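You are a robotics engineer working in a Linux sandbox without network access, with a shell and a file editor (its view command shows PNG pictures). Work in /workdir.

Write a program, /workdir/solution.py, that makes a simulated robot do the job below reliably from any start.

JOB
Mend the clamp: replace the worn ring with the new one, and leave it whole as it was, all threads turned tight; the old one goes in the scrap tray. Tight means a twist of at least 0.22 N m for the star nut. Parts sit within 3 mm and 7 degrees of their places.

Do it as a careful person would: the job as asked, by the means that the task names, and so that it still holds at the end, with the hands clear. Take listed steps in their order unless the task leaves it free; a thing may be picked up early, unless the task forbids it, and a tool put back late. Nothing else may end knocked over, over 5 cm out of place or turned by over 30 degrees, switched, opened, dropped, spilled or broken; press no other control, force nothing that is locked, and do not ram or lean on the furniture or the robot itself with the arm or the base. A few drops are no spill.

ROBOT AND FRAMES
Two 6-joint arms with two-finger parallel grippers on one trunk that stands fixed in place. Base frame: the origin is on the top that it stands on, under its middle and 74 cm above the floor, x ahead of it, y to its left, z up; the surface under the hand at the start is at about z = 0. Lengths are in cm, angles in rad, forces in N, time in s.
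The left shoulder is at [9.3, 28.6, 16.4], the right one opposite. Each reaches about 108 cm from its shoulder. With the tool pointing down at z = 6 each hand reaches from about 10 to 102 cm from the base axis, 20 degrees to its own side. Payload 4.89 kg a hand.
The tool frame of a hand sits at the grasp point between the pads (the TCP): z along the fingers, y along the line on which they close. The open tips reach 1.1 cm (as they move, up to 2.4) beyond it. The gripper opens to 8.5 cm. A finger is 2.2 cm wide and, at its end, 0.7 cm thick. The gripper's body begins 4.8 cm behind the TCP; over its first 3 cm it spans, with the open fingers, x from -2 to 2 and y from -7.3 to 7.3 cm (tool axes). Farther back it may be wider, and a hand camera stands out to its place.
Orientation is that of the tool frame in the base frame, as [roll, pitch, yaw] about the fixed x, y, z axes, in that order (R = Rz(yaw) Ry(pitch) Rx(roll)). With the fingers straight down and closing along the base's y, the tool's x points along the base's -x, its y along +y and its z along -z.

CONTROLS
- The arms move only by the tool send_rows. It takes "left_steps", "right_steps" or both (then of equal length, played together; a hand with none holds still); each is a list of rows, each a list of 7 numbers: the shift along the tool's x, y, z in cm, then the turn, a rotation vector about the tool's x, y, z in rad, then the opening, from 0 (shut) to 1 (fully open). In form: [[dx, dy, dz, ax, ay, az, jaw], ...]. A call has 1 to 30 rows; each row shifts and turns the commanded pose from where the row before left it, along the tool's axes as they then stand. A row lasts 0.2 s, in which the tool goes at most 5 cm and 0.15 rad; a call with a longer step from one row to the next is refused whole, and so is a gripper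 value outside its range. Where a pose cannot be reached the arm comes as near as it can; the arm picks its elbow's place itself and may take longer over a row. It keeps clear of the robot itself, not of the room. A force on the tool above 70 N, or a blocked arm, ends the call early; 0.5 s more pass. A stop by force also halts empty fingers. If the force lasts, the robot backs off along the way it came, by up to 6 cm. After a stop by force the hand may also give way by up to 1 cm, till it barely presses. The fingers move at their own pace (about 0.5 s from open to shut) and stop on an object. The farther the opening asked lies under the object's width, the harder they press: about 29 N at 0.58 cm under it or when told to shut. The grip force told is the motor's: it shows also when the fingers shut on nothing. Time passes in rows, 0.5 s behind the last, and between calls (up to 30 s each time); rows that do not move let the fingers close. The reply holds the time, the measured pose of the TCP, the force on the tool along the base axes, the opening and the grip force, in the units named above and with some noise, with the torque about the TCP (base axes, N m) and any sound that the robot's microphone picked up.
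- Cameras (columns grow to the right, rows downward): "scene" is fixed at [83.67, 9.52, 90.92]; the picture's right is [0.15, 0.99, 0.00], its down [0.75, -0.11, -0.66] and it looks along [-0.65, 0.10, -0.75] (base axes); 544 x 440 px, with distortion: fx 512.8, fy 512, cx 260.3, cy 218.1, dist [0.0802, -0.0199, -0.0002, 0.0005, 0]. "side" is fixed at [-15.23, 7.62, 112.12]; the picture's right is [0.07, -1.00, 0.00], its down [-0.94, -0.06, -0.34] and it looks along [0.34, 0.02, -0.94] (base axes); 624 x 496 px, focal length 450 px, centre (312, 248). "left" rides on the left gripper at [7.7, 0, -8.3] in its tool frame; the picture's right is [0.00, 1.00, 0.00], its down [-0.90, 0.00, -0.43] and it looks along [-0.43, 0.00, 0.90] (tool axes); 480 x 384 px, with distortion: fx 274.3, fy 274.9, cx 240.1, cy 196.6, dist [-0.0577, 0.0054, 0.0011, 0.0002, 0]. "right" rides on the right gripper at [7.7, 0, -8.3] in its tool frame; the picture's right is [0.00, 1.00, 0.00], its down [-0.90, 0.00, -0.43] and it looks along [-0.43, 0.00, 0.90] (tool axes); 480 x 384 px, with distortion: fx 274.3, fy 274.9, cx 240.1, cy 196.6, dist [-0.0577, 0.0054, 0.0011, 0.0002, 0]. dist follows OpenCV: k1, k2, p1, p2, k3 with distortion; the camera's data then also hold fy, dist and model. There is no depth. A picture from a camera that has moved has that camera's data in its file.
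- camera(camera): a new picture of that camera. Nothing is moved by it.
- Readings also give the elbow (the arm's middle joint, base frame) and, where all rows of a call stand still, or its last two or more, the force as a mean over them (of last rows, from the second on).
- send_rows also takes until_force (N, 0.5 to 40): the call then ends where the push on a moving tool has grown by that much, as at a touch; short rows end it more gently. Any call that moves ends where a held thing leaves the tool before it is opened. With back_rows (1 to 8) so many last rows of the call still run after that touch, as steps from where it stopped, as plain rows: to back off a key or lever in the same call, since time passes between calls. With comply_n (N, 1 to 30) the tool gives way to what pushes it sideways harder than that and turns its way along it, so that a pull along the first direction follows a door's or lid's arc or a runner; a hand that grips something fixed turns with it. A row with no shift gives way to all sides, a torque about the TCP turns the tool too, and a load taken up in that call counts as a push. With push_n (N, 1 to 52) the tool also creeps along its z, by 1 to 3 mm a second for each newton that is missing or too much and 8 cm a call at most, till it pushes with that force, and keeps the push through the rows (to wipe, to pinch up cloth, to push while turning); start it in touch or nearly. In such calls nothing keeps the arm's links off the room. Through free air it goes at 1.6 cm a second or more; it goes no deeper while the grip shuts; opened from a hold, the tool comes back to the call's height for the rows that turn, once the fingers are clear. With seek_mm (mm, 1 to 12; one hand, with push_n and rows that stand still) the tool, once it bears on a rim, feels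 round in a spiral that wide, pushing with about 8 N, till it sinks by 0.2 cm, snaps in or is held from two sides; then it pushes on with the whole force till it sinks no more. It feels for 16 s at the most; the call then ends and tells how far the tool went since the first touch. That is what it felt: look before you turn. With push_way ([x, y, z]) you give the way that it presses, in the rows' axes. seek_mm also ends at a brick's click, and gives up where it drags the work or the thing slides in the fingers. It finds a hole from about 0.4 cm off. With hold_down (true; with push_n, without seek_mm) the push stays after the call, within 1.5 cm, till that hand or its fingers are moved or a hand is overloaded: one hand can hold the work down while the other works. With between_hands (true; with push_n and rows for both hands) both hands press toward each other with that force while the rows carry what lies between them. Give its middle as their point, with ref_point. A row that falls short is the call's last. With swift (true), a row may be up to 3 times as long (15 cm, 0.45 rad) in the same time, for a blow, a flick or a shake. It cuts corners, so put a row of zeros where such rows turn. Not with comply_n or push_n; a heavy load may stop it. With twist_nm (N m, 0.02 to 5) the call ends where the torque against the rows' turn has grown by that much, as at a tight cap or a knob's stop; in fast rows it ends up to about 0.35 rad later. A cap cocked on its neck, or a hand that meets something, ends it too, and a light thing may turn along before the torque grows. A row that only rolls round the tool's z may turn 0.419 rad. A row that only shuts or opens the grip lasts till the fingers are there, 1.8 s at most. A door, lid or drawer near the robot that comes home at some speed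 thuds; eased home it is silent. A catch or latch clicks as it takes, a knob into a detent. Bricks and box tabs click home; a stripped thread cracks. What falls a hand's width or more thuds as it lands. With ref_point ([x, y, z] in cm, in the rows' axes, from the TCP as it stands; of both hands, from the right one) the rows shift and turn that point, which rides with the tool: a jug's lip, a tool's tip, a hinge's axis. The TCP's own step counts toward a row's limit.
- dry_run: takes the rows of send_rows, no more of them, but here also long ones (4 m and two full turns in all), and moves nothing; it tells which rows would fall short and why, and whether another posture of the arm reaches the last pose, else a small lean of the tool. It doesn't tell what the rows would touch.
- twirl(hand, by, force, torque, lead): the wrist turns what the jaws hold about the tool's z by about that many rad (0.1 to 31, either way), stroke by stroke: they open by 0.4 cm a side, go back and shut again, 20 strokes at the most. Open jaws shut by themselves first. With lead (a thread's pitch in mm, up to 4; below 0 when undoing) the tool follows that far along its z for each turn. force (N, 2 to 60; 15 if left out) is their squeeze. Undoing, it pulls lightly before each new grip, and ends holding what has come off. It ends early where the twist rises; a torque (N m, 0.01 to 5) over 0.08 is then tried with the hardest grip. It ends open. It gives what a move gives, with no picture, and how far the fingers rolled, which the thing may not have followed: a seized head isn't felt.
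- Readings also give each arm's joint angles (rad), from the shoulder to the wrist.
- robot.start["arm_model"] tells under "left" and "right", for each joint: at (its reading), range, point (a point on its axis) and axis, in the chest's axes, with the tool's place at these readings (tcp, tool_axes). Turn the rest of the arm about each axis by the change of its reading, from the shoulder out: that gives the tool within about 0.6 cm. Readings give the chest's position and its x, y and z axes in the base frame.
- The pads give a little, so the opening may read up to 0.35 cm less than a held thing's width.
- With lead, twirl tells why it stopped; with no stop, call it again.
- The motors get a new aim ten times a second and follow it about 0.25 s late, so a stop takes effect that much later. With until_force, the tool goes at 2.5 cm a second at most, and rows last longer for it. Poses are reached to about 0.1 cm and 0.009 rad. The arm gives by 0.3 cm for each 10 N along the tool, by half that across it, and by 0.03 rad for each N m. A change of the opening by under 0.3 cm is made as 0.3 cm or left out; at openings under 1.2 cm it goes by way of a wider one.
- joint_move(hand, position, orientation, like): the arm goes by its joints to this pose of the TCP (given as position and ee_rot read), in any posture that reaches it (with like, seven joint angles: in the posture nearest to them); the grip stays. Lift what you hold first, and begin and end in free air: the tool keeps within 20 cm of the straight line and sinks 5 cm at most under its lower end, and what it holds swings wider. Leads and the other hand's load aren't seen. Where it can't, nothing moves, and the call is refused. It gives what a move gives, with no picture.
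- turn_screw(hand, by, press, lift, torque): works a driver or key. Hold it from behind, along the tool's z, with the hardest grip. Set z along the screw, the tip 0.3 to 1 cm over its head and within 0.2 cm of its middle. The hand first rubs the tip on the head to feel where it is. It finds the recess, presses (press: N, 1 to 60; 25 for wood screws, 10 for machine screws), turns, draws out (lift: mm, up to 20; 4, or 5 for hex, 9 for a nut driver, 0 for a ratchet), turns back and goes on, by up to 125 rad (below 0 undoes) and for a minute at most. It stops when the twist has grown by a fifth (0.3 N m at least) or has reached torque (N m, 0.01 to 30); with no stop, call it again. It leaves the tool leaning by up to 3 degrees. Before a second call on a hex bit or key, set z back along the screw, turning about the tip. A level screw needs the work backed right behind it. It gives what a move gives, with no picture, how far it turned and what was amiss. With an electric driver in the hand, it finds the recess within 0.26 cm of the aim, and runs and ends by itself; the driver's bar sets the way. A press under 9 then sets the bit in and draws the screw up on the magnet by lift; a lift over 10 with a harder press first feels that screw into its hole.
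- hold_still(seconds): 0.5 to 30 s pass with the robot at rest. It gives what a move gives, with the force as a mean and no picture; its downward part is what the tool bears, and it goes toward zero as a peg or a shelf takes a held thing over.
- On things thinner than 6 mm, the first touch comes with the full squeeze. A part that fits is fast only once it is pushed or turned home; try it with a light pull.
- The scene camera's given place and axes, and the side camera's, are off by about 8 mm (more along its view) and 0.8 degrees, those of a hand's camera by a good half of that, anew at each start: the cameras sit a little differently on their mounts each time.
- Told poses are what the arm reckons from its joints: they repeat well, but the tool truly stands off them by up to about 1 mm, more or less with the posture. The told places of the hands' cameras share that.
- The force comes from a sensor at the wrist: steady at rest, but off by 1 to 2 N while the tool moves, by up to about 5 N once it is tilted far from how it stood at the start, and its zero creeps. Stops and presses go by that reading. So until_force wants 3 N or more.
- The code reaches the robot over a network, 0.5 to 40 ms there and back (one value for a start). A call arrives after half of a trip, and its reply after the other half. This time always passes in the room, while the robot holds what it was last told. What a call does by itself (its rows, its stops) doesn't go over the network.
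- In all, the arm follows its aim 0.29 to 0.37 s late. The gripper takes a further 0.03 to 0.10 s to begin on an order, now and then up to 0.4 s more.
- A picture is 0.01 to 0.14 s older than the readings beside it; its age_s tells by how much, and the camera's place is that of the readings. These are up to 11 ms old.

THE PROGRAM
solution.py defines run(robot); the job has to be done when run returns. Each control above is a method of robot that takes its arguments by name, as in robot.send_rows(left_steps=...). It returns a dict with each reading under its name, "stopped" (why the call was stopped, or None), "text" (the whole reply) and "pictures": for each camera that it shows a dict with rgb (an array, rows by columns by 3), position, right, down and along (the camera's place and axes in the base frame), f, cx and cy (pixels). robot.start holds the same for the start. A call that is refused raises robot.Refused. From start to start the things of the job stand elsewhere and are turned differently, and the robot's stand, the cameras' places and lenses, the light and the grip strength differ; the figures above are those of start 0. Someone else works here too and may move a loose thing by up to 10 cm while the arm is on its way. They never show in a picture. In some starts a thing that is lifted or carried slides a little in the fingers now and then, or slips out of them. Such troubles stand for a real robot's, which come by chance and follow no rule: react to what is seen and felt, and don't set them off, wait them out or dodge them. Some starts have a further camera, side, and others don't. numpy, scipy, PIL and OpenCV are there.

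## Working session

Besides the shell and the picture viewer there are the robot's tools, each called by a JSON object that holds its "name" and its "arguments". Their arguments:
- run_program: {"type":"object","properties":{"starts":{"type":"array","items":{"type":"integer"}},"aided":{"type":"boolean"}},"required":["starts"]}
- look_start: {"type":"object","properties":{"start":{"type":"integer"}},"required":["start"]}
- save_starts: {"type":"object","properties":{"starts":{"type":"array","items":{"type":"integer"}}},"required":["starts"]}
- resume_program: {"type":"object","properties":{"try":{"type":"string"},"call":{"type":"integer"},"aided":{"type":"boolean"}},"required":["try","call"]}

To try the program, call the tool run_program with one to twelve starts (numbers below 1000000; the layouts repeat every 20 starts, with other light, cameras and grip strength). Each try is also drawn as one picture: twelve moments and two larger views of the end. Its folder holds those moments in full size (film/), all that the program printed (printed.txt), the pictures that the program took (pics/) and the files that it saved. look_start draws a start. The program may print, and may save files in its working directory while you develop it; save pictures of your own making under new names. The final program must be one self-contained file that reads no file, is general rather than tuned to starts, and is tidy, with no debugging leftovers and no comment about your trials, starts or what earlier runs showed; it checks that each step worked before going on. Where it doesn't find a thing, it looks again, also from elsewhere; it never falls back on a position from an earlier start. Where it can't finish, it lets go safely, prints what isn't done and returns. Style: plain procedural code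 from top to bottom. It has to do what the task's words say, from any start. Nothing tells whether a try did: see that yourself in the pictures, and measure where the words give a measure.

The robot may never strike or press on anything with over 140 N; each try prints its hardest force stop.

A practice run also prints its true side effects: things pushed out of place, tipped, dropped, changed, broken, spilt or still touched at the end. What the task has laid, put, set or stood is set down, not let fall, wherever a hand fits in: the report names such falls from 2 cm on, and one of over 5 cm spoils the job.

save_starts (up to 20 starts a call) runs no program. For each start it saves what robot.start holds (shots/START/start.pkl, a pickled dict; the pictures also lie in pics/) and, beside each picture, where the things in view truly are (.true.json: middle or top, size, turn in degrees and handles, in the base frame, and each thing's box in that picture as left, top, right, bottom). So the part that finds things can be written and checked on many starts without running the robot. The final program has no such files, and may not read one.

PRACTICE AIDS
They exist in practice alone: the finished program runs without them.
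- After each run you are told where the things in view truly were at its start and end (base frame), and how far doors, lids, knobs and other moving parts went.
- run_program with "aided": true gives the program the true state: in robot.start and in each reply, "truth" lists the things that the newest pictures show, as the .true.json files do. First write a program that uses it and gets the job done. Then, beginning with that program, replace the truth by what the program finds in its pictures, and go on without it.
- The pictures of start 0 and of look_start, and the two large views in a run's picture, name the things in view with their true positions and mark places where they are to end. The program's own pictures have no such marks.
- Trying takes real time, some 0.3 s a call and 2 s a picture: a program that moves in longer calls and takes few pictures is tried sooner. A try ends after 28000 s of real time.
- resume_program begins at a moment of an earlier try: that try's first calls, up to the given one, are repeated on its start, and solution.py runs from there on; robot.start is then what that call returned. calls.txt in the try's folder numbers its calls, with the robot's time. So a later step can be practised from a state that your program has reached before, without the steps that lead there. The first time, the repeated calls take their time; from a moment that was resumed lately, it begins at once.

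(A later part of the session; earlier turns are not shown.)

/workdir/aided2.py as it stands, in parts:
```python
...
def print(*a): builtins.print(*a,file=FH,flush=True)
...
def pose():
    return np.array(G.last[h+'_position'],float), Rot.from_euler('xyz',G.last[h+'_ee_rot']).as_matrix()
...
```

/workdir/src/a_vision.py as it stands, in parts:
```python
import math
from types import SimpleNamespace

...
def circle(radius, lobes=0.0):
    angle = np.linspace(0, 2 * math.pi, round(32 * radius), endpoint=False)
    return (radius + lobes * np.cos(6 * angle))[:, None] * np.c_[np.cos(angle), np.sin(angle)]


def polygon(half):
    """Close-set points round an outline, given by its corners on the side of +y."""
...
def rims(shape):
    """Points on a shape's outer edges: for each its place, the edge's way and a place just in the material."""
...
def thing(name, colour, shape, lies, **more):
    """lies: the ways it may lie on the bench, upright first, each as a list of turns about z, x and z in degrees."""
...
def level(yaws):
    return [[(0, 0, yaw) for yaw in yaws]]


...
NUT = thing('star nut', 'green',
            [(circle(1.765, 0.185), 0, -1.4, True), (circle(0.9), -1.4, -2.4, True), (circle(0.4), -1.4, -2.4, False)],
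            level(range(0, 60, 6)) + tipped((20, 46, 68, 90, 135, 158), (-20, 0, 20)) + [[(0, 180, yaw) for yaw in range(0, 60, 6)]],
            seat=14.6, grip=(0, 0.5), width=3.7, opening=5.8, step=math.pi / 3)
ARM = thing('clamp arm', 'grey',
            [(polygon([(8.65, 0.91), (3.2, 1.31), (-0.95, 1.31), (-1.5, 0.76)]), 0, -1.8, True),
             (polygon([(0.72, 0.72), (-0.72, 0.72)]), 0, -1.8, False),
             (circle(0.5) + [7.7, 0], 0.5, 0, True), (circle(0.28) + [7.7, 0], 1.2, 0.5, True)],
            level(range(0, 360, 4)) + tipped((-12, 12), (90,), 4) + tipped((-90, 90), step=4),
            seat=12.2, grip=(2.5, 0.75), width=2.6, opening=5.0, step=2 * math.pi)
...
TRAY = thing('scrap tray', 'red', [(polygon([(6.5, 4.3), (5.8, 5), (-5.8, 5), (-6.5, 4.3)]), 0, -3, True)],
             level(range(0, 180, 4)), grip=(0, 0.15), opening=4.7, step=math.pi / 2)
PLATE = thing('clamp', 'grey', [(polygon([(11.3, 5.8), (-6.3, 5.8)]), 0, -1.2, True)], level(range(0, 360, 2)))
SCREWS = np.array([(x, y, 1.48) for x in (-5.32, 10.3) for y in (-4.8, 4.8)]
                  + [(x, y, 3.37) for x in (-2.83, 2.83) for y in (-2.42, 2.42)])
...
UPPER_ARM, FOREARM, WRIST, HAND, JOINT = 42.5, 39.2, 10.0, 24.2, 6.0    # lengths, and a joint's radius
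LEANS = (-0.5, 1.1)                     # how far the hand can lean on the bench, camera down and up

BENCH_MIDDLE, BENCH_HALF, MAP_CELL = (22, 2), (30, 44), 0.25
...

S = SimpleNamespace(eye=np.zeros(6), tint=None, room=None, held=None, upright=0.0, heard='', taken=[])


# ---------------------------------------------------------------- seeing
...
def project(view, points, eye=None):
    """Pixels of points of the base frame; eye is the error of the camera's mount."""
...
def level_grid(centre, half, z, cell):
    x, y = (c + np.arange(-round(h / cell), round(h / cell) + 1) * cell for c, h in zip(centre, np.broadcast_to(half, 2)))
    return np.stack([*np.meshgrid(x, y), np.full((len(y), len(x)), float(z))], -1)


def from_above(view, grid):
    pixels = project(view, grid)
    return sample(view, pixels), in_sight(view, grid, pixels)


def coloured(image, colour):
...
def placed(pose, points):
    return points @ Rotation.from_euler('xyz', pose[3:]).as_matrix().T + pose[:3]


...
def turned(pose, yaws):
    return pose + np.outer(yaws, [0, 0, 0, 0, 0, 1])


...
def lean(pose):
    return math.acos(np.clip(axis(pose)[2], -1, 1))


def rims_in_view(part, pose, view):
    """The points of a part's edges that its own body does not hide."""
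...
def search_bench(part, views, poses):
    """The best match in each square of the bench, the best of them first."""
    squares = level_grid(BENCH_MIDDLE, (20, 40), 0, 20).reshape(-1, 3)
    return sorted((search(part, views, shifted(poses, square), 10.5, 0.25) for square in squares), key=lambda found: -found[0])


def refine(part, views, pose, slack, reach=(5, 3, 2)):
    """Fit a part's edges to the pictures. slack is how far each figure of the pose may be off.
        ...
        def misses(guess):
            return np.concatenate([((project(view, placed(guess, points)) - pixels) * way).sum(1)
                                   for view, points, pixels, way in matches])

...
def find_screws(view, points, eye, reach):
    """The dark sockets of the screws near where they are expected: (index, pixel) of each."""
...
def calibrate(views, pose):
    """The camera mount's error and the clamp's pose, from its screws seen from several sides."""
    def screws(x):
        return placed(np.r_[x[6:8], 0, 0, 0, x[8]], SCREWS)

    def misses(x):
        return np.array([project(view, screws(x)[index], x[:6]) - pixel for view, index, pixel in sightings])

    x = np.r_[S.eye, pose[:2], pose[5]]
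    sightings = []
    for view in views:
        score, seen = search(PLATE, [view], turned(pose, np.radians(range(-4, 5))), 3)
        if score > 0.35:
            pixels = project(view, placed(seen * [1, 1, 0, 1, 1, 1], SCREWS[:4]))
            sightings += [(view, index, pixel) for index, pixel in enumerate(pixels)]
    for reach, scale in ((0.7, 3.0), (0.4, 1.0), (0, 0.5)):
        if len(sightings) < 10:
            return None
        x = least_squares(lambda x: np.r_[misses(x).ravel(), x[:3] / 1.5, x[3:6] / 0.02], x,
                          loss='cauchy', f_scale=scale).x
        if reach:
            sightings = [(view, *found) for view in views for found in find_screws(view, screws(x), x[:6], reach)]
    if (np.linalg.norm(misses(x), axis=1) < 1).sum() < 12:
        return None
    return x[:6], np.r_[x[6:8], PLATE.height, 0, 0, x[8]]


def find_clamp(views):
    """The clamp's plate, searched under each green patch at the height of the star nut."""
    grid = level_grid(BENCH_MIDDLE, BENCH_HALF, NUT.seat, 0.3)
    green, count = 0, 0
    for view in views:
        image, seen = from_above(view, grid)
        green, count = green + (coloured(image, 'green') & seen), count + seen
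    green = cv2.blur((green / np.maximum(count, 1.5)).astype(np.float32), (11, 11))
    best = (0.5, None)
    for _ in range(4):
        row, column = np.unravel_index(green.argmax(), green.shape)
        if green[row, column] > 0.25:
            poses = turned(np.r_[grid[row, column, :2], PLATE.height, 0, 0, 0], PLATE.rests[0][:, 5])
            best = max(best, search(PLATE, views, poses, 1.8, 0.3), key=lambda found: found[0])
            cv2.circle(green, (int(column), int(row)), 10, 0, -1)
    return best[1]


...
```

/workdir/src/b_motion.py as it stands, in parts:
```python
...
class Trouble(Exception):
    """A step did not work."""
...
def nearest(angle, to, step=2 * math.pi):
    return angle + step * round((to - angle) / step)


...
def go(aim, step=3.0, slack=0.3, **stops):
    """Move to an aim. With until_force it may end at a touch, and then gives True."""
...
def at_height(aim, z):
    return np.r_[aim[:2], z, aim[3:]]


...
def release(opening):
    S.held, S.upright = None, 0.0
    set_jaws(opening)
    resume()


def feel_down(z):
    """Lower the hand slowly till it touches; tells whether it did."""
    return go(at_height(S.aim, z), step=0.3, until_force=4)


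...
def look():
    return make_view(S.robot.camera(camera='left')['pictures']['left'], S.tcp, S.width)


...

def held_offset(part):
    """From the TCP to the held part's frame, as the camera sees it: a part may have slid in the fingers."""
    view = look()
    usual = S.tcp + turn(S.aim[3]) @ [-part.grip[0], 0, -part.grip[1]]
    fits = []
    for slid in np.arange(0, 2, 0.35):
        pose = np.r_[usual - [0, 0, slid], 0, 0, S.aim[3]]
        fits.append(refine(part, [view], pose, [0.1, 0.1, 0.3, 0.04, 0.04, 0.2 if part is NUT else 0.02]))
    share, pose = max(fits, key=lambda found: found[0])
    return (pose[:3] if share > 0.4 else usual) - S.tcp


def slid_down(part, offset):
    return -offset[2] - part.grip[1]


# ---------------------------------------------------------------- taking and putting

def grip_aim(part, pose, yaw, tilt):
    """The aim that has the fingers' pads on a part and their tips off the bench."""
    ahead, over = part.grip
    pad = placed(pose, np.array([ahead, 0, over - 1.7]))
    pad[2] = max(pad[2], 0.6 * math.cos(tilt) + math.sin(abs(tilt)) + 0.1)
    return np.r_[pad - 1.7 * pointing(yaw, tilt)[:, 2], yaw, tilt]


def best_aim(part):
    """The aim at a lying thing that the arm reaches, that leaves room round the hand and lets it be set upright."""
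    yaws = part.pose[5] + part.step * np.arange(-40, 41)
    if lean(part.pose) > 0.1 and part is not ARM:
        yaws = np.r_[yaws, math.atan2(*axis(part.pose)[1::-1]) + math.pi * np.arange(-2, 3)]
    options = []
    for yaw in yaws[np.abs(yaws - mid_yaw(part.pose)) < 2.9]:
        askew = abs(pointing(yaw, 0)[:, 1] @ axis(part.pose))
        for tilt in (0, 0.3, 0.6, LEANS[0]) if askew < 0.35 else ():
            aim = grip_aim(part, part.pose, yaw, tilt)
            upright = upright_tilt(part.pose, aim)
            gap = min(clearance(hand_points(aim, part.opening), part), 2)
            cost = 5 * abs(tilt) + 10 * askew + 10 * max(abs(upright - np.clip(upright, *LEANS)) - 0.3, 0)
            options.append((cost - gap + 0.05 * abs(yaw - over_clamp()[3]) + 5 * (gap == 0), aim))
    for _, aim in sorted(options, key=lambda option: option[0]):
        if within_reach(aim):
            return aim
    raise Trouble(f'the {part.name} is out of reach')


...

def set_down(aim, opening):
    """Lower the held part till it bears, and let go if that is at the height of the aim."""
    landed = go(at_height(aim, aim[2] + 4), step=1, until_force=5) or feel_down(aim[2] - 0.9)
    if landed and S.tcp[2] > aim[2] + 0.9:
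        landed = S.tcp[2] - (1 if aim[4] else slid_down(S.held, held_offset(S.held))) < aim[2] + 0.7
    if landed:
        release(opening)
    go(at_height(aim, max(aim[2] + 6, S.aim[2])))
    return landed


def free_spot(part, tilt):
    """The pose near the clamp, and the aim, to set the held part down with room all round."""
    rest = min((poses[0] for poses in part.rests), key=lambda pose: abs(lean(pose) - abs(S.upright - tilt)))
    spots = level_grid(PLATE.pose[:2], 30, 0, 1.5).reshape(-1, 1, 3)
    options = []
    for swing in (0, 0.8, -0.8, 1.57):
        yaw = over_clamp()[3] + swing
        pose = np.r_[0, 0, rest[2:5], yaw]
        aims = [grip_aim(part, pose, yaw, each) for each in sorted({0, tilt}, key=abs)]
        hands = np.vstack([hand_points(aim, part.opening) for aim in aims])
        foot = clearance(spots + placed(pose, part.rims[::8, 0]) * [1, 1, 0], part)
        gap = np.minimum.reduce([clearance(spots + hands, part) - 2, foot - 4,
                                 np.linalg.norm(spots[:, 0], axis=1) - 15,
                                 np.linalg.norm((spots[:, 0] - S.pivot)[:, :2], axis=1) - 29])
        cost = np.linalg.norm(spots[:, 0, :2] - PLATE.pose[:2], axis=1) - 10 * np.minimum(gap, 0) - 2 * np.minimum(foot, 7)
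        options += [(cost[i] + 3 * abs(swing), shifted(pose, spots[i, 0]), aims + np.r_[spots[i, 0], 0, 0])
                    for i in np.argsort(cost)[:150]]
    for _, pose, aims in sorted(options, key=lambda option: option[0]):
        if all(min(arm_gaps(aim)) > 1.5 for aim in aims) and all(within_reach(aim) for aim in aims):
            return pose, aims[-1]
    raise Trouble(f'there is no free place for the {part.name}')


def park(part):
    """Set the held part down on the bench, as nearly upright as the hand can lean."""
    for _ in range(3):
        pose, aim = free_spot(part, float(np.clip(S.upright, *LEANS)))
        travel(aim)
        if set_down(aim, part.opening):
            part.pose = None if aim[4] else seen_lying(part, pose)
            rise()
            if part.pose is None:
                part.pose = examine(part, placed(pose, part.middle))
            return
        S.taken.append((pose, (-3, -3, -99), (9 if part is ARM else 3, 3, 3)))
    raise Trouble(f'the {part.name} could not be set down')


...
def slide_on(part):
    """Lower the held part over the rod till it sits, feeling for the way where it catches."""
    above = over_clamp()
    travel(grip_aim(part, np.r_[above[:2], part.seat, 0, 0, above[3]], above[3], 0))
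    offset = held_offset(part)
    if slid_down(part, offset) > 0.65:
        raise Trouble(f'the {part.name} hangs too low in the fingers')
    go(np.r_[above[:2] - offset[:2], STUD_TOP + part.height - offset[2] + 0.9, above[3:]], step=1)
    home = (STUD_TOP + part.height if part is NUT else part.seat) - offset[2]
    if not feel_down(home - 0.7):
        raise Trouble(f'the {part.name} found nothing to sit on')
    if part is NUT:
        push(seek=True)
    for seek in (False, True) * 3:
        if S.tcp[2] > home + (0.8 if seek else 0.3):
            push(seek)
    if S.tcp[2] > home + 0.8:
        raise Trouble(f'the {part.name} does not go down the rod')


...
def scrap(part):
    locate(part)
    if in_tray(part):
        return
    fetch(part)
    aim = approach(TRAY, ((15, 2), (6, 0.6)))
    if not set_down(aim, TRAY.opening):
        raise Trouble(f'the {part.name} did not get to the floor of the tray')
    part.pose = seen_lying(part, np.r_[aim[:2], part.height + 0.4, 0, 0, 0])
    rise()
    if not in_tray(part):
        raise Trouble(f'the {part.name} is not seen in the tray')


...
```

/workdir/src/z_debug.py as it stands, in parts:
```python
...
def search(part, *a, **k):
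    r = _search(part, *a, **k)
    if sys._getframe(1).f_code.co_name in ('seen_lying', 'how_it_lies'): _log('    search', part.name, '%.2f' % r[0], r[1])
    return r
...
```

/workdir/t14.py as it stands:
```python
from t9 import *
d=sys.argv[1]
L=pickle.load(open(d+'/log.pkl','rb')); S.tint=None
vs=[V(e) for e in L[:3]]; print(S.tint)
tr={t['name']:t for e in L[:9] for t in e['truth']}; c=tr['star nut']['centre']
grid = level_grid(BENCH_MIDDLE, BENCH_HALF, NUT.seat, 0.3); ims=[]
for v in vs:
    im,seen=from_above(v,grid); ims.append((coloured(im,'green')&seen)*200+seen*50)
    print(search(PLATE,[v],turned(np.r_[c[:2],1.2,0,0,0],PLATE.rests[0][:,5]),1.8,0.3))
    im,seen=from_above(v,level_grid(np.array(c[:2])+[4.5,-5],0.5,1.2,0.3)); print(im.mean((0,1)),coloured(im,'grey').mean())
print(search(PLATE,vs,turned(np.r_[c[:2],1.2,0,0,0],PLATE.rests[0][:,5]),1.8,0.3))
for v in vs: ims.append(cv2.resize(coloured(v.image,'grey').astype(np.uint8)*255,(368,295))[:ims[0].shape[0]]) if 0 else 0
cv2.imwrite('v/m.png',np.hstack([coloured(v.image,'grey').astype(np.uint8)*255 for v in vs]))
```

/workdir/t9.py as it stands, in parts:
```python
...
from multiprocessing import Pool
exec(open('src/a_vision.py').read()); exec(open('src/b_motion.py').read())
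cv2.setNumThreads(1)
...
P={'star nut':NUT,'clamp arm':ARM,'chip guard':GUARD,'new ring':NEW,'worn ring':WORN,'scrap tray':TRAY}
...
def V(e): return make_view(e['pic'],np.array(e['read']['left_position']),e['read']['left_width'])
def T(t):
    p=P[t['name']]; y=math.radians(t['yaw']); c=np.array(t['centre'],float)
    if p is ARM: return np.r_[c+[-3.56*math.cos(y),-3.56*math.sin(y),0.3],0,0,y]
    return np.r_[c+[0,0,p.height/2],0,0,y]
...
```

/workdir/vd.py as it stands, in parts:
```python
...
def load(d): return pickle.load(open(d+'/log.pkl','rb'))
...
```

View /workdir/v/m.png

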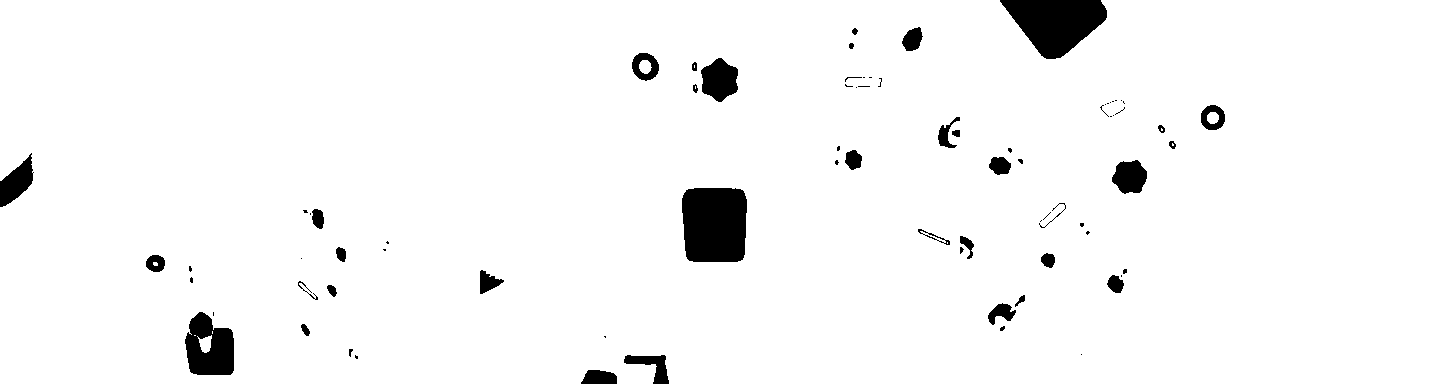

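```bash
cd /workdir && cat >> t14.py <<'E'
def draw(part,pose,view,sc=3,half=80):
    p=project(view,placed(pose,rims_in_view(part,pose,view)[:,0])); c=np.clip(p.mean(0).astype(int),half,[479-half,383-half])
    im=cv2.resize(view.picture['rgb'][c[1]-half:c[1]+half,c[0]-half:c[0]+half,::-1],None,fx=sc,fy=sc,interpolation=cv2.INTER_CUBIC)
    for q in ((p-c+half+0.5)*sc-0.5).astype(int)[::3]: cv2.circle(im,tuple(q.tolist()),1,(0,0,255),-1)
    return im
cv2.imwrite('v/m.png',np.hstack([draw(PLATE,np.r_[c[:2],1.2,0,0,-math.pi/2],v) for v in vs]))
E
python3 t14.py runs/025_start1 >/dev/null; grep calibrate runs/0*_start1/log.txt runs/0*/log.txt -h | cut -c1-90 | sort | uniq | head -70
```

```text
  = calibrate  (array([ 0.04,  0.12, -0.61,  0.  ,  0.01,  0.  ]), array([22.54,  7.94,  1
  = calibrate  (array([ 0.06,  0.1 , -0.14, -0.01,  0.  ,  0.  ]), array([22.5 ,  7.95,  1
  = calibrate  (array([ 0.09, -0.01, -0.16, -0.  , -0.  , -0.  ]), array([27.48,  2.96,  1
  = calibrate  (array([ 0.12, -0.3 , -0.02,  0.  ,  0.  ,  0.  ]), array([27.53, -1.99,  1
  = calibrate  (array([ 0.16, -0.41,  0.83, -0.  , -0.  , -0.  ]), array([22.5 ,  7.96,  1
  = calibrate  (array([ 0.19, -0.05,  0.72,  0.  , -0.  , -0.  ]), array([27.53,  3.02,  1
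  = calibrate  (array([ 0.19, -0.49,  0.81, -0.  , -0.  , -0.  ]), array([22.5 ,  7.96,  1
  = calibrate  (array([ 0.26, -0.07,  0.08,  0.  , -0.01, -0.  ]), array([27.53, 12.94,  1
  = calibrate  (array([ 0.26, -0.54, -0.63, -0.  , -0.  , -0.  ]), array([22.54,  7.99,  1
  = calibrate  (array([ 0.27,  0.19,  1.  , -0.  ,  0.01,  0.  ]), array([27.51,  7.96,  1
  = calibrate  (array([ 0.28,  0.14, -0.38, -0.  , -0.  , -0.  ]), array([27.48,  2.95,  1
  = calibrate  (array([ 0.29, -0.31,  0.47, -0.  , -0.  , -0.  ]), array([22.59,  7.91,  1
  = calibrate  (array([ 0.39, -0.02,  1.09,  0.02, -0.  , -0.  ]), array([22.51,  7.96,  1
  = calibrate  (array([ 0.39, -0.32,  0.52,  0.  , -0.  , -0.  ]), array([27.52,  2.95,  1
  = calibrate  (array([ 0.4 , -0.07,  1.07,  0.01, -0.  , -0.  ]), array([22.51,  7.97,  1
  = calibrate  (array([ 0.45, -0.09,  1.06, -0.01,  0.  , -0.  ]), array([27.52, 12.94,  1
  = calibrate  (array([ 0.45, -0.13,  0.35, -0.  ,  0.  , -0.  ]), array([27.52, -2.04,  1
  = calibrate  (array([ 0.51,  0.05, -0.17,  0.01,  0.  , -0.  ]), array([22.46,  8.02,  1
  = calibrate  (array([ 0.57,  0.15, -0.08,  0.  ,  0.  ,  0.  ]), array([27.52,  2.94,  1
  = calibrate  (array([-0.03, -0.1 ,  0.17, -0.  ,  0.  ,  0.  ]), array([27.48, -2.05,  1
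  = calibrate  (array([-0.14, -0.09,  0.24, -0.01, -0.01, -0.  ]), array([22.5 , 12.91,  1
  = calibrate  (array([-0.16, -0.05,  0.8 ,  0.  ,  0.  ,  0.  ]), array([22.52,  7.99,  1
  = calibrate  (array([-0.17, -0.04,  0.24, -0.  , -0.  , -0.  ]), array([22.52, 12.92,  1
  = calibrate  (array([-0.18, -0.04, -0.02,  0.  , -0.01, -0.  ]), array([27.55, 12.93,  1
  = calibrate  (array([-0.19,  0.04,  0.05,  0.  ,  0.01,  0.  ]), array([27.48, -1.95,  1
  = calibrate  (array([-0.2 , -0.13,  0.3 ,  0.  , -0.  , -0.  ]), array([17.52,  2.96,  1
  = calibrate  (array([-0.21,  0.5 ,  0.63, -0.  ,  0.01,  0.  ]), array([22.46, 12.9 ,  1
  = calibrate  (array([-0.21, -0.04,  0.29,  0.  , -0.  , -0.  ]), array([17.54,  2.95,  1
  = calibrate  (array([-0.22,  0.33, -0.09,  0.  , -0.  , -0.  ]), array([27.54, 12.96,  1
  = calibrate  (array([-0.26,  0.13,  1.45,  0.  , -0.  , -0.  ]), array([27.55, -2.  ,  1
  = calibrate  (array([-0.26,  0.43,  0.28,  0.01,  0.  ,  0.  ]), array([27.51, -2.04,  1
  = calibrate  (array([-0.27,  0.49, -0.11, -0.01,  0.  ,  0.  ]), array([22.49,  2.95,  1
  = calibrate  (array([-0.27, -0.09,  0.3 ,  0.  , -0.  , -0.  ]), array([17.52,  2.96,  1
  = calibrate  (array([-0.33,  0.  ,  0.46,  0.  ,  0.01,  0.  ]), array([27.56, 13.  ,  1
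  = calibrate  (array([-0.34, -0.16,  0.57, -0.01, -0.  , -0.  ]), array([27.54,  2.96,  1
  = calibrate  (array([-0.38,  0.23, -0.24, -0.  , -0.01, -0.  ]), array([27.52,  2.98,  1
  = calibrate  (array([-0.56, -0.2 , -0.45,  0.  ,  0.  ,  0.  ]), array([27.52,  2.94,  1
  = calibrate  (array([-0.57, -0.22, -0.45, -0.  ,  0.  ,  0.  ]), array([27.54,  2.93,  1
```

View /workdir/v/m.png

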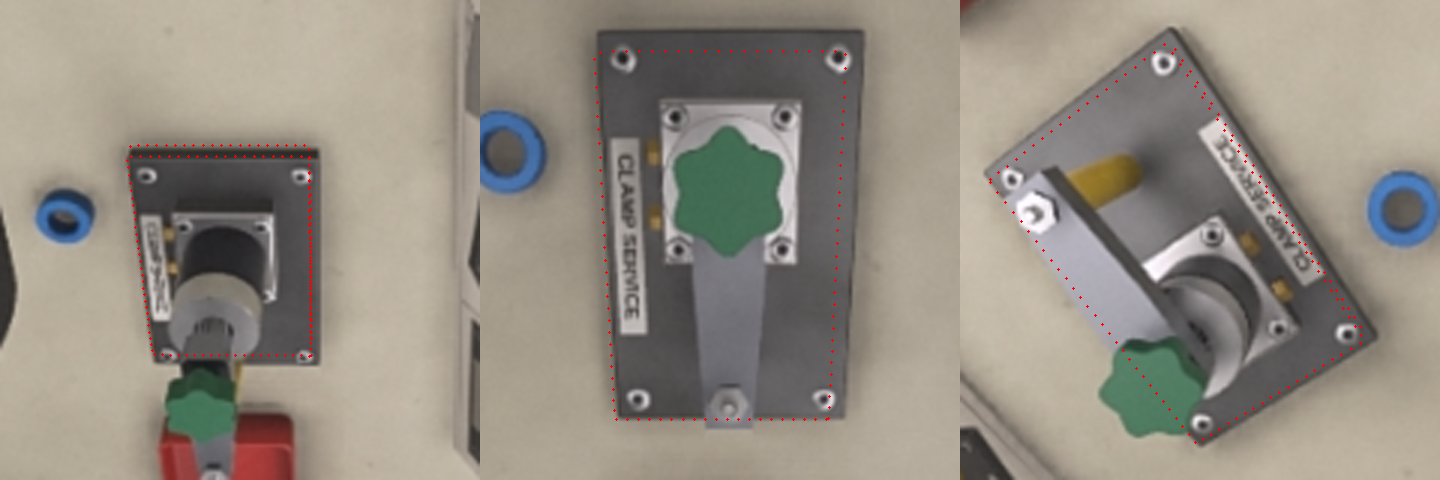

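```bash
cd /workdir && grep -l "0.13,  1.45" runs/*/log.txt; cat > t15.py <<'E'
from t9 import *
def f(d):
    L=pickle.load(open(d+'/log.pkl','rb')); S.tint=None; S.eye=np.zeros(6); S.room=None
    vs=[V(e) for e in L[:9]]; tr={t['name']:t for e in L[:9] for t in e['truth']}; c=tr['star nut']['centre']
    r=calibrate(vs[3:],np.r_[c[:2],1.2,0,0,-math.pi/2])
    if r is None: return d+' none'
    S.eye,pose=r
    scr=lambda x: placed(np.r_[x[6:8], 0, 0, 0, x[8]], SCREWS)
    x=np.r_[S.eye,pose[:2],pose[5],0]
    sight=[(v,*fd) for v in vs for fd in find_screws(v,scr(x),x[:6],0.5)]
    def miss(x):
        o=[]
        for v,i,p in sight:
            cc=np.array([v.picture['cx'],v.picture['cy']]); o.append((project(v,scr(x)[i],x[:6])-cc)*(1+x[9])+cc-p)
        return np.ravel(o)
    a=least_squares(lambda x: np.r_[miss(x),x[9]*1e5],x,loss='cauchy',f_scale=.5); b=least_squares(miss,x,loss='cauchy',f_scale=.5)
    return f"{d} n{len(sight)} far{sum(any(v is w for w in vs[:3]) for v,_,_ in sight)} f{vs[0].picture['f']} {S.eye[:3]} | {a.x[:3]} {a.cost:.1f} | {b.x[:3]} f {b.x[9]*100:.1f}% {b.cost:.1f}"
ds=sorted(sum((glob.glob(g) for g in sys.argv[1:]),[]))
for o in Pool(2).map(f,ds): print(o)
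E
python3 t15.py 'runs/023_*' 'runs/022_start5*' 'runs/018_start4*'
```

```text
runs/023_start1/log.txt
runs/018_start41 n23 far3 f274.3 [ 0.05 -0.29 -0.07] | [-0.01 -0.29 -0.06] 0.5 | [-0.01 -0.29 -0.06] f 0.0% 0.5
runs/018_start42 n32 far9 f274.3 [-0.64 -0.21 -0.42] | [-0.67 -0.24 -0.43] 0.5 | [-0.67 -0.24 -0.41] f -0.1% 0.5
runs/018_start43 n31 far7 f274.3 [ 0.22 -0.15  0.04] | [ 0.2  -0.13  0.03] 0.8 | [ 0.2  -0.14  0.07] f -0.1% 0.8
runs/018_start45 n25 far4 f274.3 [-0.32 -0.05  0.26] | [-0.32 -0.05  0.26] 0.3 | [-0.32 -0.05  0.26] f 0.0% 0.3
runs/018_start46 n33 far8 f274.3 [-0.13 -0.04 -0.04] | [-0.08 -0.03 -0.05] 0.6 | [-0.08 -0.05  0.04] f -0.3% 0.6
runs/018_start47 n29 far8 f274.3 [-0.06 -0.11  0.17] | [-0.15 -0.12  0.18] 0.6 | [-0.16 -0.11  0.13] f 0.2% 0.6
runs/018_start48 n30 far9 f274.3 [ 0.24 -0.41  0.44] | [ 0.3  -0.49  0.42] 0.6 | [ 0.3  -0.5   0.46] f -0.2% 0.6
runs/018_start49 n30 far6 f274.3 [-0.29  0.46 -0.13] | [-0.37  0.49 -0.12] 0.6 | [-0.36  0.48 -0.06] f -0.2% 0.6
runs/022_start53 n31 far9 f274.3 [ 0.26 -0.08  1.02] | [ 0.23 -0.14  1.01] 0.5 | [ 0.23 -0.13  1.  ] f 0.1% 0.5
runs/022_start55 n35 far10 f274.3 [-0.18 -0.09  0.22] | [-0.16 -0.08  0.22] 0.5 | [-0.16 -0.07  0.17] f 0.2% 0.5
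runs/022_start56 n29 far5 f274.3 [ 0.19  0.04 -0.47] | [ 0.14  0.05 -0.45] 0.6 | [ 0.14  0.05 -0.46] f 0.0% 0.6
runs/022_start57 n33 far11 f274.3 [ 0.38 -0.25  0.26] | [ 0.39 -0.23  0.27] 1.0 | [ 0.39 -0.22  0.21] f 0.2% 1.0
runs/022_start58 n26 far4 f274.3 [-0.   -0.01 -0.61] | [-0.21  0.1  -0.61] 0.7 | [-0.19  0.04 -0.41] f -0.8% 0.7
runs/022_start59 n32 far7 f274.3 [0.17 0.11 0.93] | [0.17 0.15 0.93] 0.9 | [0.17 0.15 0.9 ] f 0.1% 0.9
runs/023_start0 n25 far4 f274.3 [ 0.52  0.03 -0.18] | [ 0.46  0.12 -0.18] 0.4 | [ 0.47  0.08 -0.05] f -0.5% 0.3
runs/023_start1 n32 far10 f274.3 [-0.33  0.05  1.44] | [-0.3  -0.    1.41] 1.0 | [-0.31  0.01  1.37] f 0.2% 1.0
runs/023_start2 n35 far11 f274.3 [ 0.53  0.06 -0.14] | [ 0.55  0.11 -0.14] 0.9 | [ 0.55  0.11 -0.11] f -0.1% 0.9
runs/023_start3 n27 far5 f274.3 [ 0.47 -0.07  1.06] | [ 0.44 -0.09  1.06] 0.3 | [ 0.44 -0.09  1.04] f 0.1% 0.3
runs/023_start4 n29 far7 f274.3 [ 0.19 -0.04  0.68] | [ 0.16 -0.03  0.69] 0.6 | [ 0.16 -0.03  0.7 ] f -0.0% 0.6
runs/023_start6 n25 far4 f274.3 [-0.26  0.35 -0.09] | [-0.24  0.33 -0.08] 0.5 | [-0.24  0.34 -0.12] f 0.1% 0.5
runs/023_start7 n32 far9 f274.3 [-0.25  0.38  0.28] | [-0.26  0.41  0.28] 0.7 | [-0.27  0.42  0.26] f 0.1% 0.7
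runs/023_start8 n28 far6 f274.3 [ 0.2  -0.55 -0.61] | [ 0.13 -0.52 -0.62] 0.1 | [ 0.14 -0.53 -0.56] f -0.2% 0.1
```

```bash
cd /workdir && cat > t16.py <<'E'
from t9 import *
def f(d):
    L=pickle.load(open(d+'/log.pkl','rb')); S.tint=None; S.eye=np.zeros(6); S.room=None
    vs=[V(e) for e in L[:9]]; tr={t['name']:t for e in L[:9] for t in e['truth']}; c=tr['star nut']['centre']
    r=calibrate(vs[3:],np.r_[c[:2],1.2,0,0,-math.pi/2]); eye=np.array([-.3,0,1.41,0,0,0]) if d.endswith('025_start1') else r[0]
    rng=np.random.default_rng(len(d)+int(c[0]*c[1]*10)%1000+int(d.split('t')[-1])); out=[]; views=vs[:3]
    for k in range(2):
        e0=eye+2*rng.normal(0,[.33,.28,.6,.007,.007,.004]); S.eye=e0
        grid = level_grid(BENCH_MIDDLE, BENCH_HALF, NUT.seat, 0.3); green, count = 0, 0
        for view in views:
            image, seen = from_above(view, grid); green, count = green + (coloured(image, 'green') & seen), count + seen
        green = cv2.blur((green / np.maximum(count, 1.5)).astype(np.float32), (11, 11)); res=np.zeros((2,4))
        for _ in range(4):
            row, column = np.unravel_index(green.argmax(), green.shape)
            if green[row, column] > 0.25:
                poses = turned(np.r_[grid[row, column, :2], PLATE.height, 0, 0, 0], PLATE.rests[0][:, 5]); false=int(np.linalg.norm(grid[row,column,:2]-c[:2])>3)
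                for depth in (0,-1.2,1.2):
                    S.eye=e0+[0,0,depth,0,0,0]
                    sc=[search(PLATE,views,poses[::2],1.8,0.3)[0]*(depth==0),search(PLATE,views,poses[::2],1.8,0.3)[0],search(PLATE,views,poses[::2],1.8,0.6)[0],np.mean(sorted(search(PLATE,[v],poses[::2],1.8,0.4)[0] for v in views)[1:])]
                    res[false]=np.maximum(res[false],sc)
                cv2.circle(green, (int(column), int(row)), 10, 0, -1)
        out.append(res)
    return out
ds=sorted(sum((glob.glob(g) for g in sys.argv[1:]),[]))
R=np.array(sum(Pool(2).map(f,ds),[])); print(len(R)); print('true', np.percentile(R[:,0],[0,5,20,50],axis=0)); print('false',np.percentile(R[:,1],[100,95,80],axis=0))
E
time timeout 570 python3 t16.py 'runs/025_*' 'runs/022_start5*' 'runs/018_start4*'
```

```text
36
true [[0.49 0.49 0.48 0.65]
 [0.51 0.52 0.57 0.71]
 [0.56 0.6  0.59 0.74]
 [0.64 0.68 0.67 0.78]]
false [[0.6  0.61 0.6  0.68]
 [0.54 0.54 0.56 0.64]
 [0.33 0.43 0.46 0.43]]
real	3m46.719s
user	7m4.148s
sys	0m0.470s
```

```bash
cd /workdir && sed -i 's/c\[:2\])>3)/c[:2])>6)/; s/sc=\[search.*/pv=sorted(search(PLATE,[v],poses[::2],1.8,0.4)[0] for v in views); sc=[np.mean(pv[1:])*(depth==0),pv[2]*(depth==0),np.mean(pv[1:]),pv[2]]/' t16.py && time timeout 570 python3 t16.py 'runs/025_*' 'runs/022_start*' 'runs/018_start*' 'runs/023_*'
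```

```text
72
true [[0.54 0.57 0.6  0.65]
 [0.61 0.62 0.66 0.7 ]
 [0.67 0.7  0.72 0.76]
 [0.73 0.78 0.77 0.81]]
false [[0.45 0.48 0.45 0.5 ]
 [0.43 0.44 0.43 0.46]
 [0.22 0.25 0.23 0.27]]
real	2m10.818s
user	3m58.340s
sys	0m0.862s
```

```bash
cd /workdir && python3 - <<'E'
p='src/a_vision.py'; s=open(p).read()
s=s.replace('''    """The clamp's plate, searched under each green patch at the height of the star nut."""''','''    """The clamp's plate, searched under each green patch at the height of the star nut. Two pictures have to show it."""''')
s=s.replace("""    best = (0.5, None)
    for _ in range(4):""","""    best = (0.52, None)
    for _ in range(4):""")
s=s.replace("""            best = max(best, search(PLATE, views, poses, 1.8, 0.3), key=lambda found: found[0])
""","""            *_, second, first = sorted((search(PLATE, [view], poses, 1.8, 0.4) for view in views), key=merit)
            best = max(best, ((first[0] + second[0]) / 2, first[1]), key=merit)
""")
s=s.replace("level(range(0, 360, 2)))","level(range(0, 360, 4)))")
s=s.replace("key=lambda found: -found[0])","key=merit)[::-1]")
s=s.replace("from types import","from operator import itemgetter\nfrom types import")
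s=s.replace("taken=[])\n","taken=[])\nmerit = itemgetter(0)                   # what matches and options are ranked by\n")
s=s.replace("np.radians(range(-4, 5))), 3)","np.radians(range(-6, 7))), 3.5)")
open(p,'w').write(s)
p='src/b_motion.py'; s=open(p).read()
s=s.replace("key=lambda found: found[0]","key=merit").replace("key=lambda option: option[0]","key=merit")
open(p,'w').write(s)
E
cat > t16.py <<'E'
from t9 import *
def f(d):
    L=pickle.load(open(d+'/log.pkl','rb')); S.tint=None; S.eye=np.zeros(6); S.room=None
    vs=[V(e) for e in L[:9]]; tr={t['name']:t for e in L[:9] for t in e['truth']}; c=tr['star nut']['centre']
    if d.endswith('025_start1'): print(find_clamp(vs[:3])); return []
    r=calibrate(vs[3:],np.r_[c[:2],1.2,0,0,-math.pi/2]); eye=r[0]
    rng=np.random.default_rng(len(d)+int(c[0]*c[1]*10)%1000+int(d.split('t')[-1])); out=[]
    for k in range(2):
        e=1.7*rng.normal(0,[.33,.28,.6,.007,.007,.004]); S.eye=eye+e
        p=find_clamp(vs[:3])
        if p is None: print(d,'not found',e); continue
        q=calibrate(vs[3:],p)
        if q is None: print(d,'no calib',e,p); continue
        out.append(np.r_[(p-r[1])[:2],nearest(p[5]-r[1][5],0),(q[1]-r[1])[:2],(q[0]-eye)[:3]])
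    return out
ds=sorted(sum((glob.glob(g) for g in sys.argv[1:]),[]))
R=np.array(sum(Pool(2).map(f,ds),[])); print(len(R),np.abs(R).max(0))
E
time timeout 570 python3 t16.py 'runs/025_*' 'runs/022_start*' 'runs/018_start*' 'runs/023_*'
```

```text
runs/018_start51 no calib [ 0.32  0.61 -1.84  0.01  0.   -0.01] [28.    2.4   1.2   0.    0.   -1.54]
runs/023_start3 no calib [-0.09 -0.02 -2.22 -0.01  0.02  0.  ] [27.9  13.5   1.2   0.    0.   -1.54]
67 [1.89 2.5  0.1  0.01 0.01 0.07 0.05 0.02]
real	1m51.819s
user	3m31.492s
sys	0m3.145s
```

```bash
cd /workdir && python3 - <<'E'
p='src/a_vision.py'; s=open(p).read()
a=s.index("    x = np.r_[S.eye, pose[:2], pose[5]]")
b=s.index("    for reach, scale in ((0.7, 3.0)")
s=s[:a]+'''    guesses = []
    for S.eye in S.eye + np.outer((-1.5, 0, 1.5), [0, 0, 1, 0, 0, 0]):
        matches = [search(PLATE, [view], turned(pose, np.radians(range(-8, 9, 2))), 3.5, 0.2) for view in views]
        guesses.append((sum(map(merit, matches)), S.eye, matches))
    _, S.eye, matches = max(guesses, key=merit)
    x = np.r_[S.eye, pose[:2], pose[5]]
    sightings = []
    for view, (score, seen) in zip(views, matches):
        if score > 0.35:
            pixels = project(view, placed(seen * [1, 1, 0, 1, 1, 1], SCREWS[:4]))
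            sightings += [(view, index, pixel) for index, pixel in enumerate(pixels)]
'''+s[b:]
s=s.replace("""    guesses = []
    for S.eye in S.eye + np.outer((-1.5, 0, 1.5), [0, 0, 1, 0, 0, 0]):
""","""    guesses = []
    for eye in S.eye + np.outer((-1.5, 0, 1.5), [0, 0, 1, 0, 0, 0]):
        S.eye = eye
""").replace("guesses.append((sum(map(merit, matches)), S.eye, matches))","guesses.append((sum(map(merit, matches)), eye, matches))")
open(p,'w').write(s)
E
sed -i 's/print(find_clamp(vs\[:3\]))/print("start1",find_clamp(vs[:3]),flush=True)/; s/e=1.7/e=2.0/; s/e); continue/e,flush=True); continue/; s/e,p); continue/e,p,flush=True); continue/' t16.py; time timeout 570 python3 t16.py 'runs/025_*' 'runs/022_start*' 'runs/018_start*' 'runs/023_*'
```

```text
runs/018_start51 no calib [ 0.38  0.72 -2.16  0.01  0.01 -0.01] [27.9   3.5   1.2   0.    0.   -1.54]
runs/023_start2 no calib [ 1.79 -0.94 -2.69 -0.02 -0.01  0.  ] [29.6   3.    1.2   0.    0.   -1.61]
runs/023_start3 no calib [-0.1  -0.03 -2.62 -0.01  0.02  0.  ] [29.1  13.5   1.2   0.    0.   -1.54]
runs/023_start6 no calib [-1.88  0.55 -2.04 -0.01  0.01  0.01] [27.   12.5   1.2   0.    0.   -1.47]
start1 [27.7  -2.3   1.2   0.    0.   -1.54]
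66 [2.19 4.06 3.1  0.01 4.98 0.06 0.06 0.03]
real	1m24.680s
user	2m32.843s
sys	0m1.132s
```

```bash
cd /workdir && cat > t17.py <<'E'
from t9 import *
d='runs/018_start51'
L=pickle.load(open(d+'/log.pkl','rb')); S.tint=None; S.eye=np.zeros(6); S.room=None
vs=[V(e) for e in L[:9]]; tr={t['name']:t for e in L[:9] for t in e['truth']}; c=tr['star nut']['centre']
r=calibrate(vs[3:],np.r_[c[:2],1.2,0,0,-math.pi/2]); print(r)
for dz in (0,-0.7,0.7,-1.5,1.5,-2.2):
    S.eye=r[0]+[0,0,dz,0,0,0]
    m=[search(PLATE, [view], turned(r[1], np.radians(range(-8, 9, 2))), 3.5, 0.2) for view in vs[3:]]
    print(dz,np.array([x[0] for x in m]),np.array([np.linalg.norm((x[1]-r[1])[:2]) for x in m]))
E
python3 t17.py
```

```text
(array([-0.41,  0.13, -0.29, -0.  , -0.01, -0.  ]), array([27.52,  2.98,  1.2 ,  0.  ,  0.  , -1.58]))
0 [0.76 0.61 0.74 0.56 0.63 0.7 ] [0.2  0.28 0.   0.28 0.4  0.  ]
-0.7 [0.66 0.53 0.62 0.44 0.54 0.57] [0.28 0.57 0.57 0.45 0.63 0.28]
0.7 [0.88 0.7  0.89 0.62 0.64 0.8 ] [0.  0.  0.  0.4 0.  0.2]
-1.5 [0.54 0.53 0.55 0.41 0.51 0.47] [1.08 1.   1.   0.89 0.72 1.56]
1.5 [0.88 0.64 0.81 0.64 0.59 0.73] [0.2  0.28 0.   0.28 0.2  0.8 ]
-2.2 [0.54 0.52 0.54 0.44 0.55 0.52] [1.7  1.17 1.34 1.41 1.34 2.  ]
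```

```bash
cd /workdir && cat > t17.py <<'E'
from t9 import *
R=[]
for d in ['runs/018_start51','runs/023_start2','runs/025_start60','runs/025_start55','runs/023_start1']:
    L=pickle.load(open(d+'/log.pkl','rb')); S.tint=None; S.eye=np.zeros(6); S.room=None
    vs=[V(e) for e in L[:9]]; tr={t['name']:t for e in L[:9] for t in e['truth']}; c=tr['star nut']['centre']
    S.eye,pose=calibrate(vs[3:],np.r_[c[:2],1.2,0,0,-math.pi/2]); o=[]
    for g in (0,0.1,0.15,0.2,0.25):
        for top in (0,-0.15):
            p=thing('clamp', 'grey', [(polygon([(11.3+g, 5.8+g), (-6.3-g, 5.8+g)]), top, -1.2, True)], level([0]))
            o.append(np.mean([search(p,[v],[pose],0.4,0.2)[0] for v in vs]))
    R.append(o)
print(np.mean(R,0).reshape(-1,2))
E
python3 t17.py
```

```text
[[0.67 0.64]
 [0.7  0.69]
 [0.74 0.74]
 [0.74 0.74]
 [0.74 0.73]]
```

```bash
cd /workdir && python3 - <<'E'
p='src/a_vision.py'; s=open(p).read()
s=s.replace("polygon([(11.3, 5.8), (-6.3, 5.8)])","polygon([(11.5, 6), (-6.5, 6)])")
s=s.replace("""    if (np.linalg.norm(misses(x), axis=1) < 1).sum() < 12:
        return None
""","""    good = np.array([index for _, index, _ in sightings])[np.linalg.norm(misses(x), axis=1) < 1]
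    if len(good) < 12 or (good >= 4).sum() < 2:
        return None
""")
open(p,'w').write(s)
p='src/b_motion.py'; s=open(p).read()
a=s.index("def held_offset(part):"); b=s.index("# ---------------------------------------------------------------- taking and putting")
s=s[:a]+'''def held_offset(part):
    """From the TCP to the held part's frame, as the camera sees it: a part may slide or droop in the fingers."""
    view = look()
    ahead, over = part.grip
    poses = [np.r_[S.tcp - [0, 0, PAD + slid], 0, droop, S.aim[3]]
             for slid in np.arange(0, 2, 0.35) for droop in ((0, 0.15, 0.3) if part is ARM else (0,))]
    poses = [np.r_[placed(pose, np.array([-ahead, 0, PAD - over])), pose[3:]] for pose in poses]
    slack = [0.1, 0.1, 0.3, 0.04, 0.04, 0.2 if part is NUT else 0.02]
    pose = max([(0.4, poses[0])] + [refine(part, [view], pose, slack) for pose in poses], key=merit)[1]
    if placed(pose, part.rims[:, 0])[:, 2].min() < poses[0][2] - part.height - 0.7:
        raise Trouble(f'the {part.name} hangs too low in the fingers')
    return pose[:3] - S.tcp


'''+s[b:]
s=s.replace("""    if slid_down(part, offset) > 0.65:
        raise Trouble(f'the {part.name} hangs too low in the fingers')
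""","")
s=s.replace("over - 1.7]","over - PAD]").replace("pad - 1.7 * pointing","pad - PAD * pointing")
a=s.index("def set_down(aim, opening):"); b=s.index("def free_spot")
s=s[:a]+'''def set_down(aim, opening, slack):
    """Lower the held part till it bears, and let go if that is no more than slack over the aim."""
    landed = go(at_height(aim, aim[2] + 4), step=1, until_force=5) or feel_down(aim[2] - 0.9, 7)
    landed = landed and S.tcp[2] < aim[2] + slack
    if landed:
        release(opening)
    go(at_height(aim, max(aim[2] + 6, S.aim[2])))
    return landed


'''+s[b:]
s=s.replace("""def feel_down(z):""","def feel_down(z, force=4):").replace("step=0.3, until_force=4)","step=0.3, until_force=force)")
s=s.replace('''    """Set the held part down on the bench, as nearly upright as the hand can lean."""
    for _ in range(3):''','''    """Set the held part down on the bench, as nearly upright as the hand can lean.

    If it bears too early, something may lie under it; if it does so again elsewhere, it hangs low in the fingers."""
    for slack in (0.9, 3.5, 3.5):''')
s=s.replace("if set_down(aim, part.opening):","if set_down(aim, part.opening, slack):").replace("set_down(aim, TRAY.opening)","set_down(aim, TRAY.opening, 1.6)")
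open(p,'w').write(s)
p='src/a_vision.py'; s=open(p).read()
s=s.replace("LEANS = (-0.5, 1.1) ","PAD = 1.7                               # how far beyond the TCP the shut fingers hold a part\nLEANS = (-0.5, 1.1) ")
open(p,'w').write(s)
E
cat > t17.py <<'E'
from t9 import *
import t9
for d in ['runs/025_start55','runs/025_start60','runs/025_start45']:
    L=pickle.load(open(d+'/log.pkl','rb')); S.tint=None; S.eye=np.zeros(6); S.room=None
    vs=[V(e) for e in L[:9]]; tr={t['name']:t for e in L[:9] for t in e['truth']}; c=tr['star nut']['centre']
    S.eye,pose=calibrate(vs[3:],np.r_[c[:2],1.2,0,0,-math.pi/2])
    for e in L:
        if 'held_offset' in e['name']:
            tr.update({t['name']:t for t in e['truth']}); tcp=np.array(e['read']['left_position']); v=V(e)
            k=min((k for k in tr if k in P),key=lambda k:np.linalg.norm(np.array(tr[k]['centre'])-tcp)); part=P[k]
            S.tcp=tcp; S.aim=np.r_[tcp,e['read']['left_ee_rot'][2]+math.pi,0]; t9.look=lambda: v; out=[]
            t9.refine=lambda *a: (out.append(refine(*a)),out[-1])[1]
            try: r=held_offset(part)+tcp-T(tr[k])[:3]
            except Trouble as x: r=x
            b=max(out,key=merit); print(k,tr[k]['tilt'],'%.2f %.0f'%(b[0],math.degrees(lean(b[1]))),r)
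E
python3 t17.py;  time timeout 400 python3 t16.py 'runs/025_*' 'runs/022_start*' 'runs/018_start*' 'runs/023_*'
```

```text
clamp arm 9 0.72 10 the clamp arm hangs too low in the fingers
clamp arm 9 0.72 10 the clamp arm hangs too low in the fingers
clamp arm 12 0.65 13 the clamp arm hangs too low in the fingers
clamp arm 11 0.69 11 the clamp arm hangs too low in the fingers
clamp arm 11 0.65 11 the clamp arm hangs too low in the fingers
clamp arm 11 0.73 11 the clamp arm hangs too low in the fingers
clamp arm 9 0.67 11 the clamp arm hangs too low in the fingers
clamp arm 9 0.68 9 the clamp arm hangs too low in the fingers
clamp arm 8 0.68 8 the clamp arm hangs too low in the fingers
clamp arm 8 0.63 8 the clamp arm hangs too low in the fingers
clamp arm 6 0.69 8 the clamp arm hangs too low in the fingers
clamp arm 7 0.64 9 the clamp arm hangs too low in the fingers
clamp arm 6 0.69 7 the clamp arm hangs too low in the fingers
clamp arm 6 0.67 7 the clamp arm hangs too low in the fingers
clamp arm 5 0.68 5 the clamp arm hangs too low in the fingers
clamp arm 5 0.66 6 the clamp arm hangs too low in the fingers
clamp arm 3 0.64 2 [0.01 0.03 0.21]
clamp arm 3 0.62 2 [0.03 0.04 0.2 ]
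clamp arm 2 0.64 2 [-0.   -0.06  0.25]
clamp arm 2 0.66 3 [-0.01 -0.11  0.1 ]
clamp arm 1 0.66 2 [-0.03 -0.04  0.1 ]
start1 [28.1  -2.3   1.2   0.    0.   -1.61]
runs/023_start3 no calib [-0.1  -0.03 -2.62 -0.01  0.02  0.  ] [28.4   8.5   1.2   0.    0.    1.61]Traceback (most recent call last):
  File "/workdir/t17.py", line 6, in <module>
    S.eye,pose=calibrate(vs[3:],np.r_[c[:2],1.2,0,0,-math.pi/2])
    ^^^^^^^^^^
TypeError: cannot unpack non-iterable NoneType object
multiprocessing.pool.RemoteTraceback: 
"""
Traceback (most recent call last):
  File "/workdir/t16.py", line 6, in f
    r=calibrate(vs[3:],np.r_[c[:2],1.2,0,0,-math.pi/2]); eye=r[0]
                                                             ~^^^
TypeError: 'NoneType' object is not subscriptable
"""

The above exception was the direct cause of the following exception:

Traceback (most recent call last):
  File "/workdir/t16.py", line 17, in <module>
    R=np.array(sum(Pool(2).map(f,ds),[])); print(len(R),np.abs(R).max(0))
                   ~~~~~~~~~~~^^^^^^
TypeError: 'NoneType' object is not subscriptable

real	1m14.468s
user	2m23.657s
sys	0m0.608s
```

```bash
cd /workdir && cat > t17.py <<'E'
from t9 import *
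def f(d):
    L=pickle.load(open(d+'/log.pkl','rb')); S.tint=None; S.eye=np.zeros(6); S.room=None
    vs=[V(e) for e in L[:9]]; tr={t['name']:t for e in L[:9] for t in e['truth']}; c=tr['star nut']['centre']
    import t9; log=[]
    t9.find_screws=lambda *a: (log.append(find_screws(*a)),log[-1])[1]
    r=calibrate(vs[3:],np.r_[c[:2],1.2,0,0,-math.pi/2])
    ix=np.array([i for l in log[-6:] for i,_ in l])
    return f"{d} {r is not None} outer {(ix<4).sum()} inner {(ix>=4).sum()}"
ds=[d for d in sorted(sum((glob.glob(g) for g in sys.argv[1:]),[])) if d!='runs/025_start1']
print('\n'.join(Pool(2).map(f,ds)))
E
python3 t17.py 'runs/025_*' 'runs/022_start5*'  'runs/023_*'
```

```text
runs/022_start53 True outer 20 inner 3
runs/022_start55 True outer 20 inner 5
runs/022_start56 True outer 20 inner 4
runs/022_start57 True outer 20 inner 2
runs/022_start58 True outer 20 inner 2
runs/022_start59 True outer 21 inner 4
runs/023_start0 False outer 20 inner 1
runs/023_start1 True outer 19 inner 2
runs/023_start2 True outer 20 inner 4
runs/023_start3 True outer 20 inner 2
runs/023_start4 True outer 20 inner 2
runs/023_start6 True outer 19 inner 2
runs/023_start7 True outer 21 inner 2
runs/023_start8 True outer 19 inner 3
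runs/025_start45 True outer 19 inner 3
runs/025_start55 True outer 20 inner 5
runs/025_start60 False outer 16 inner 1
```

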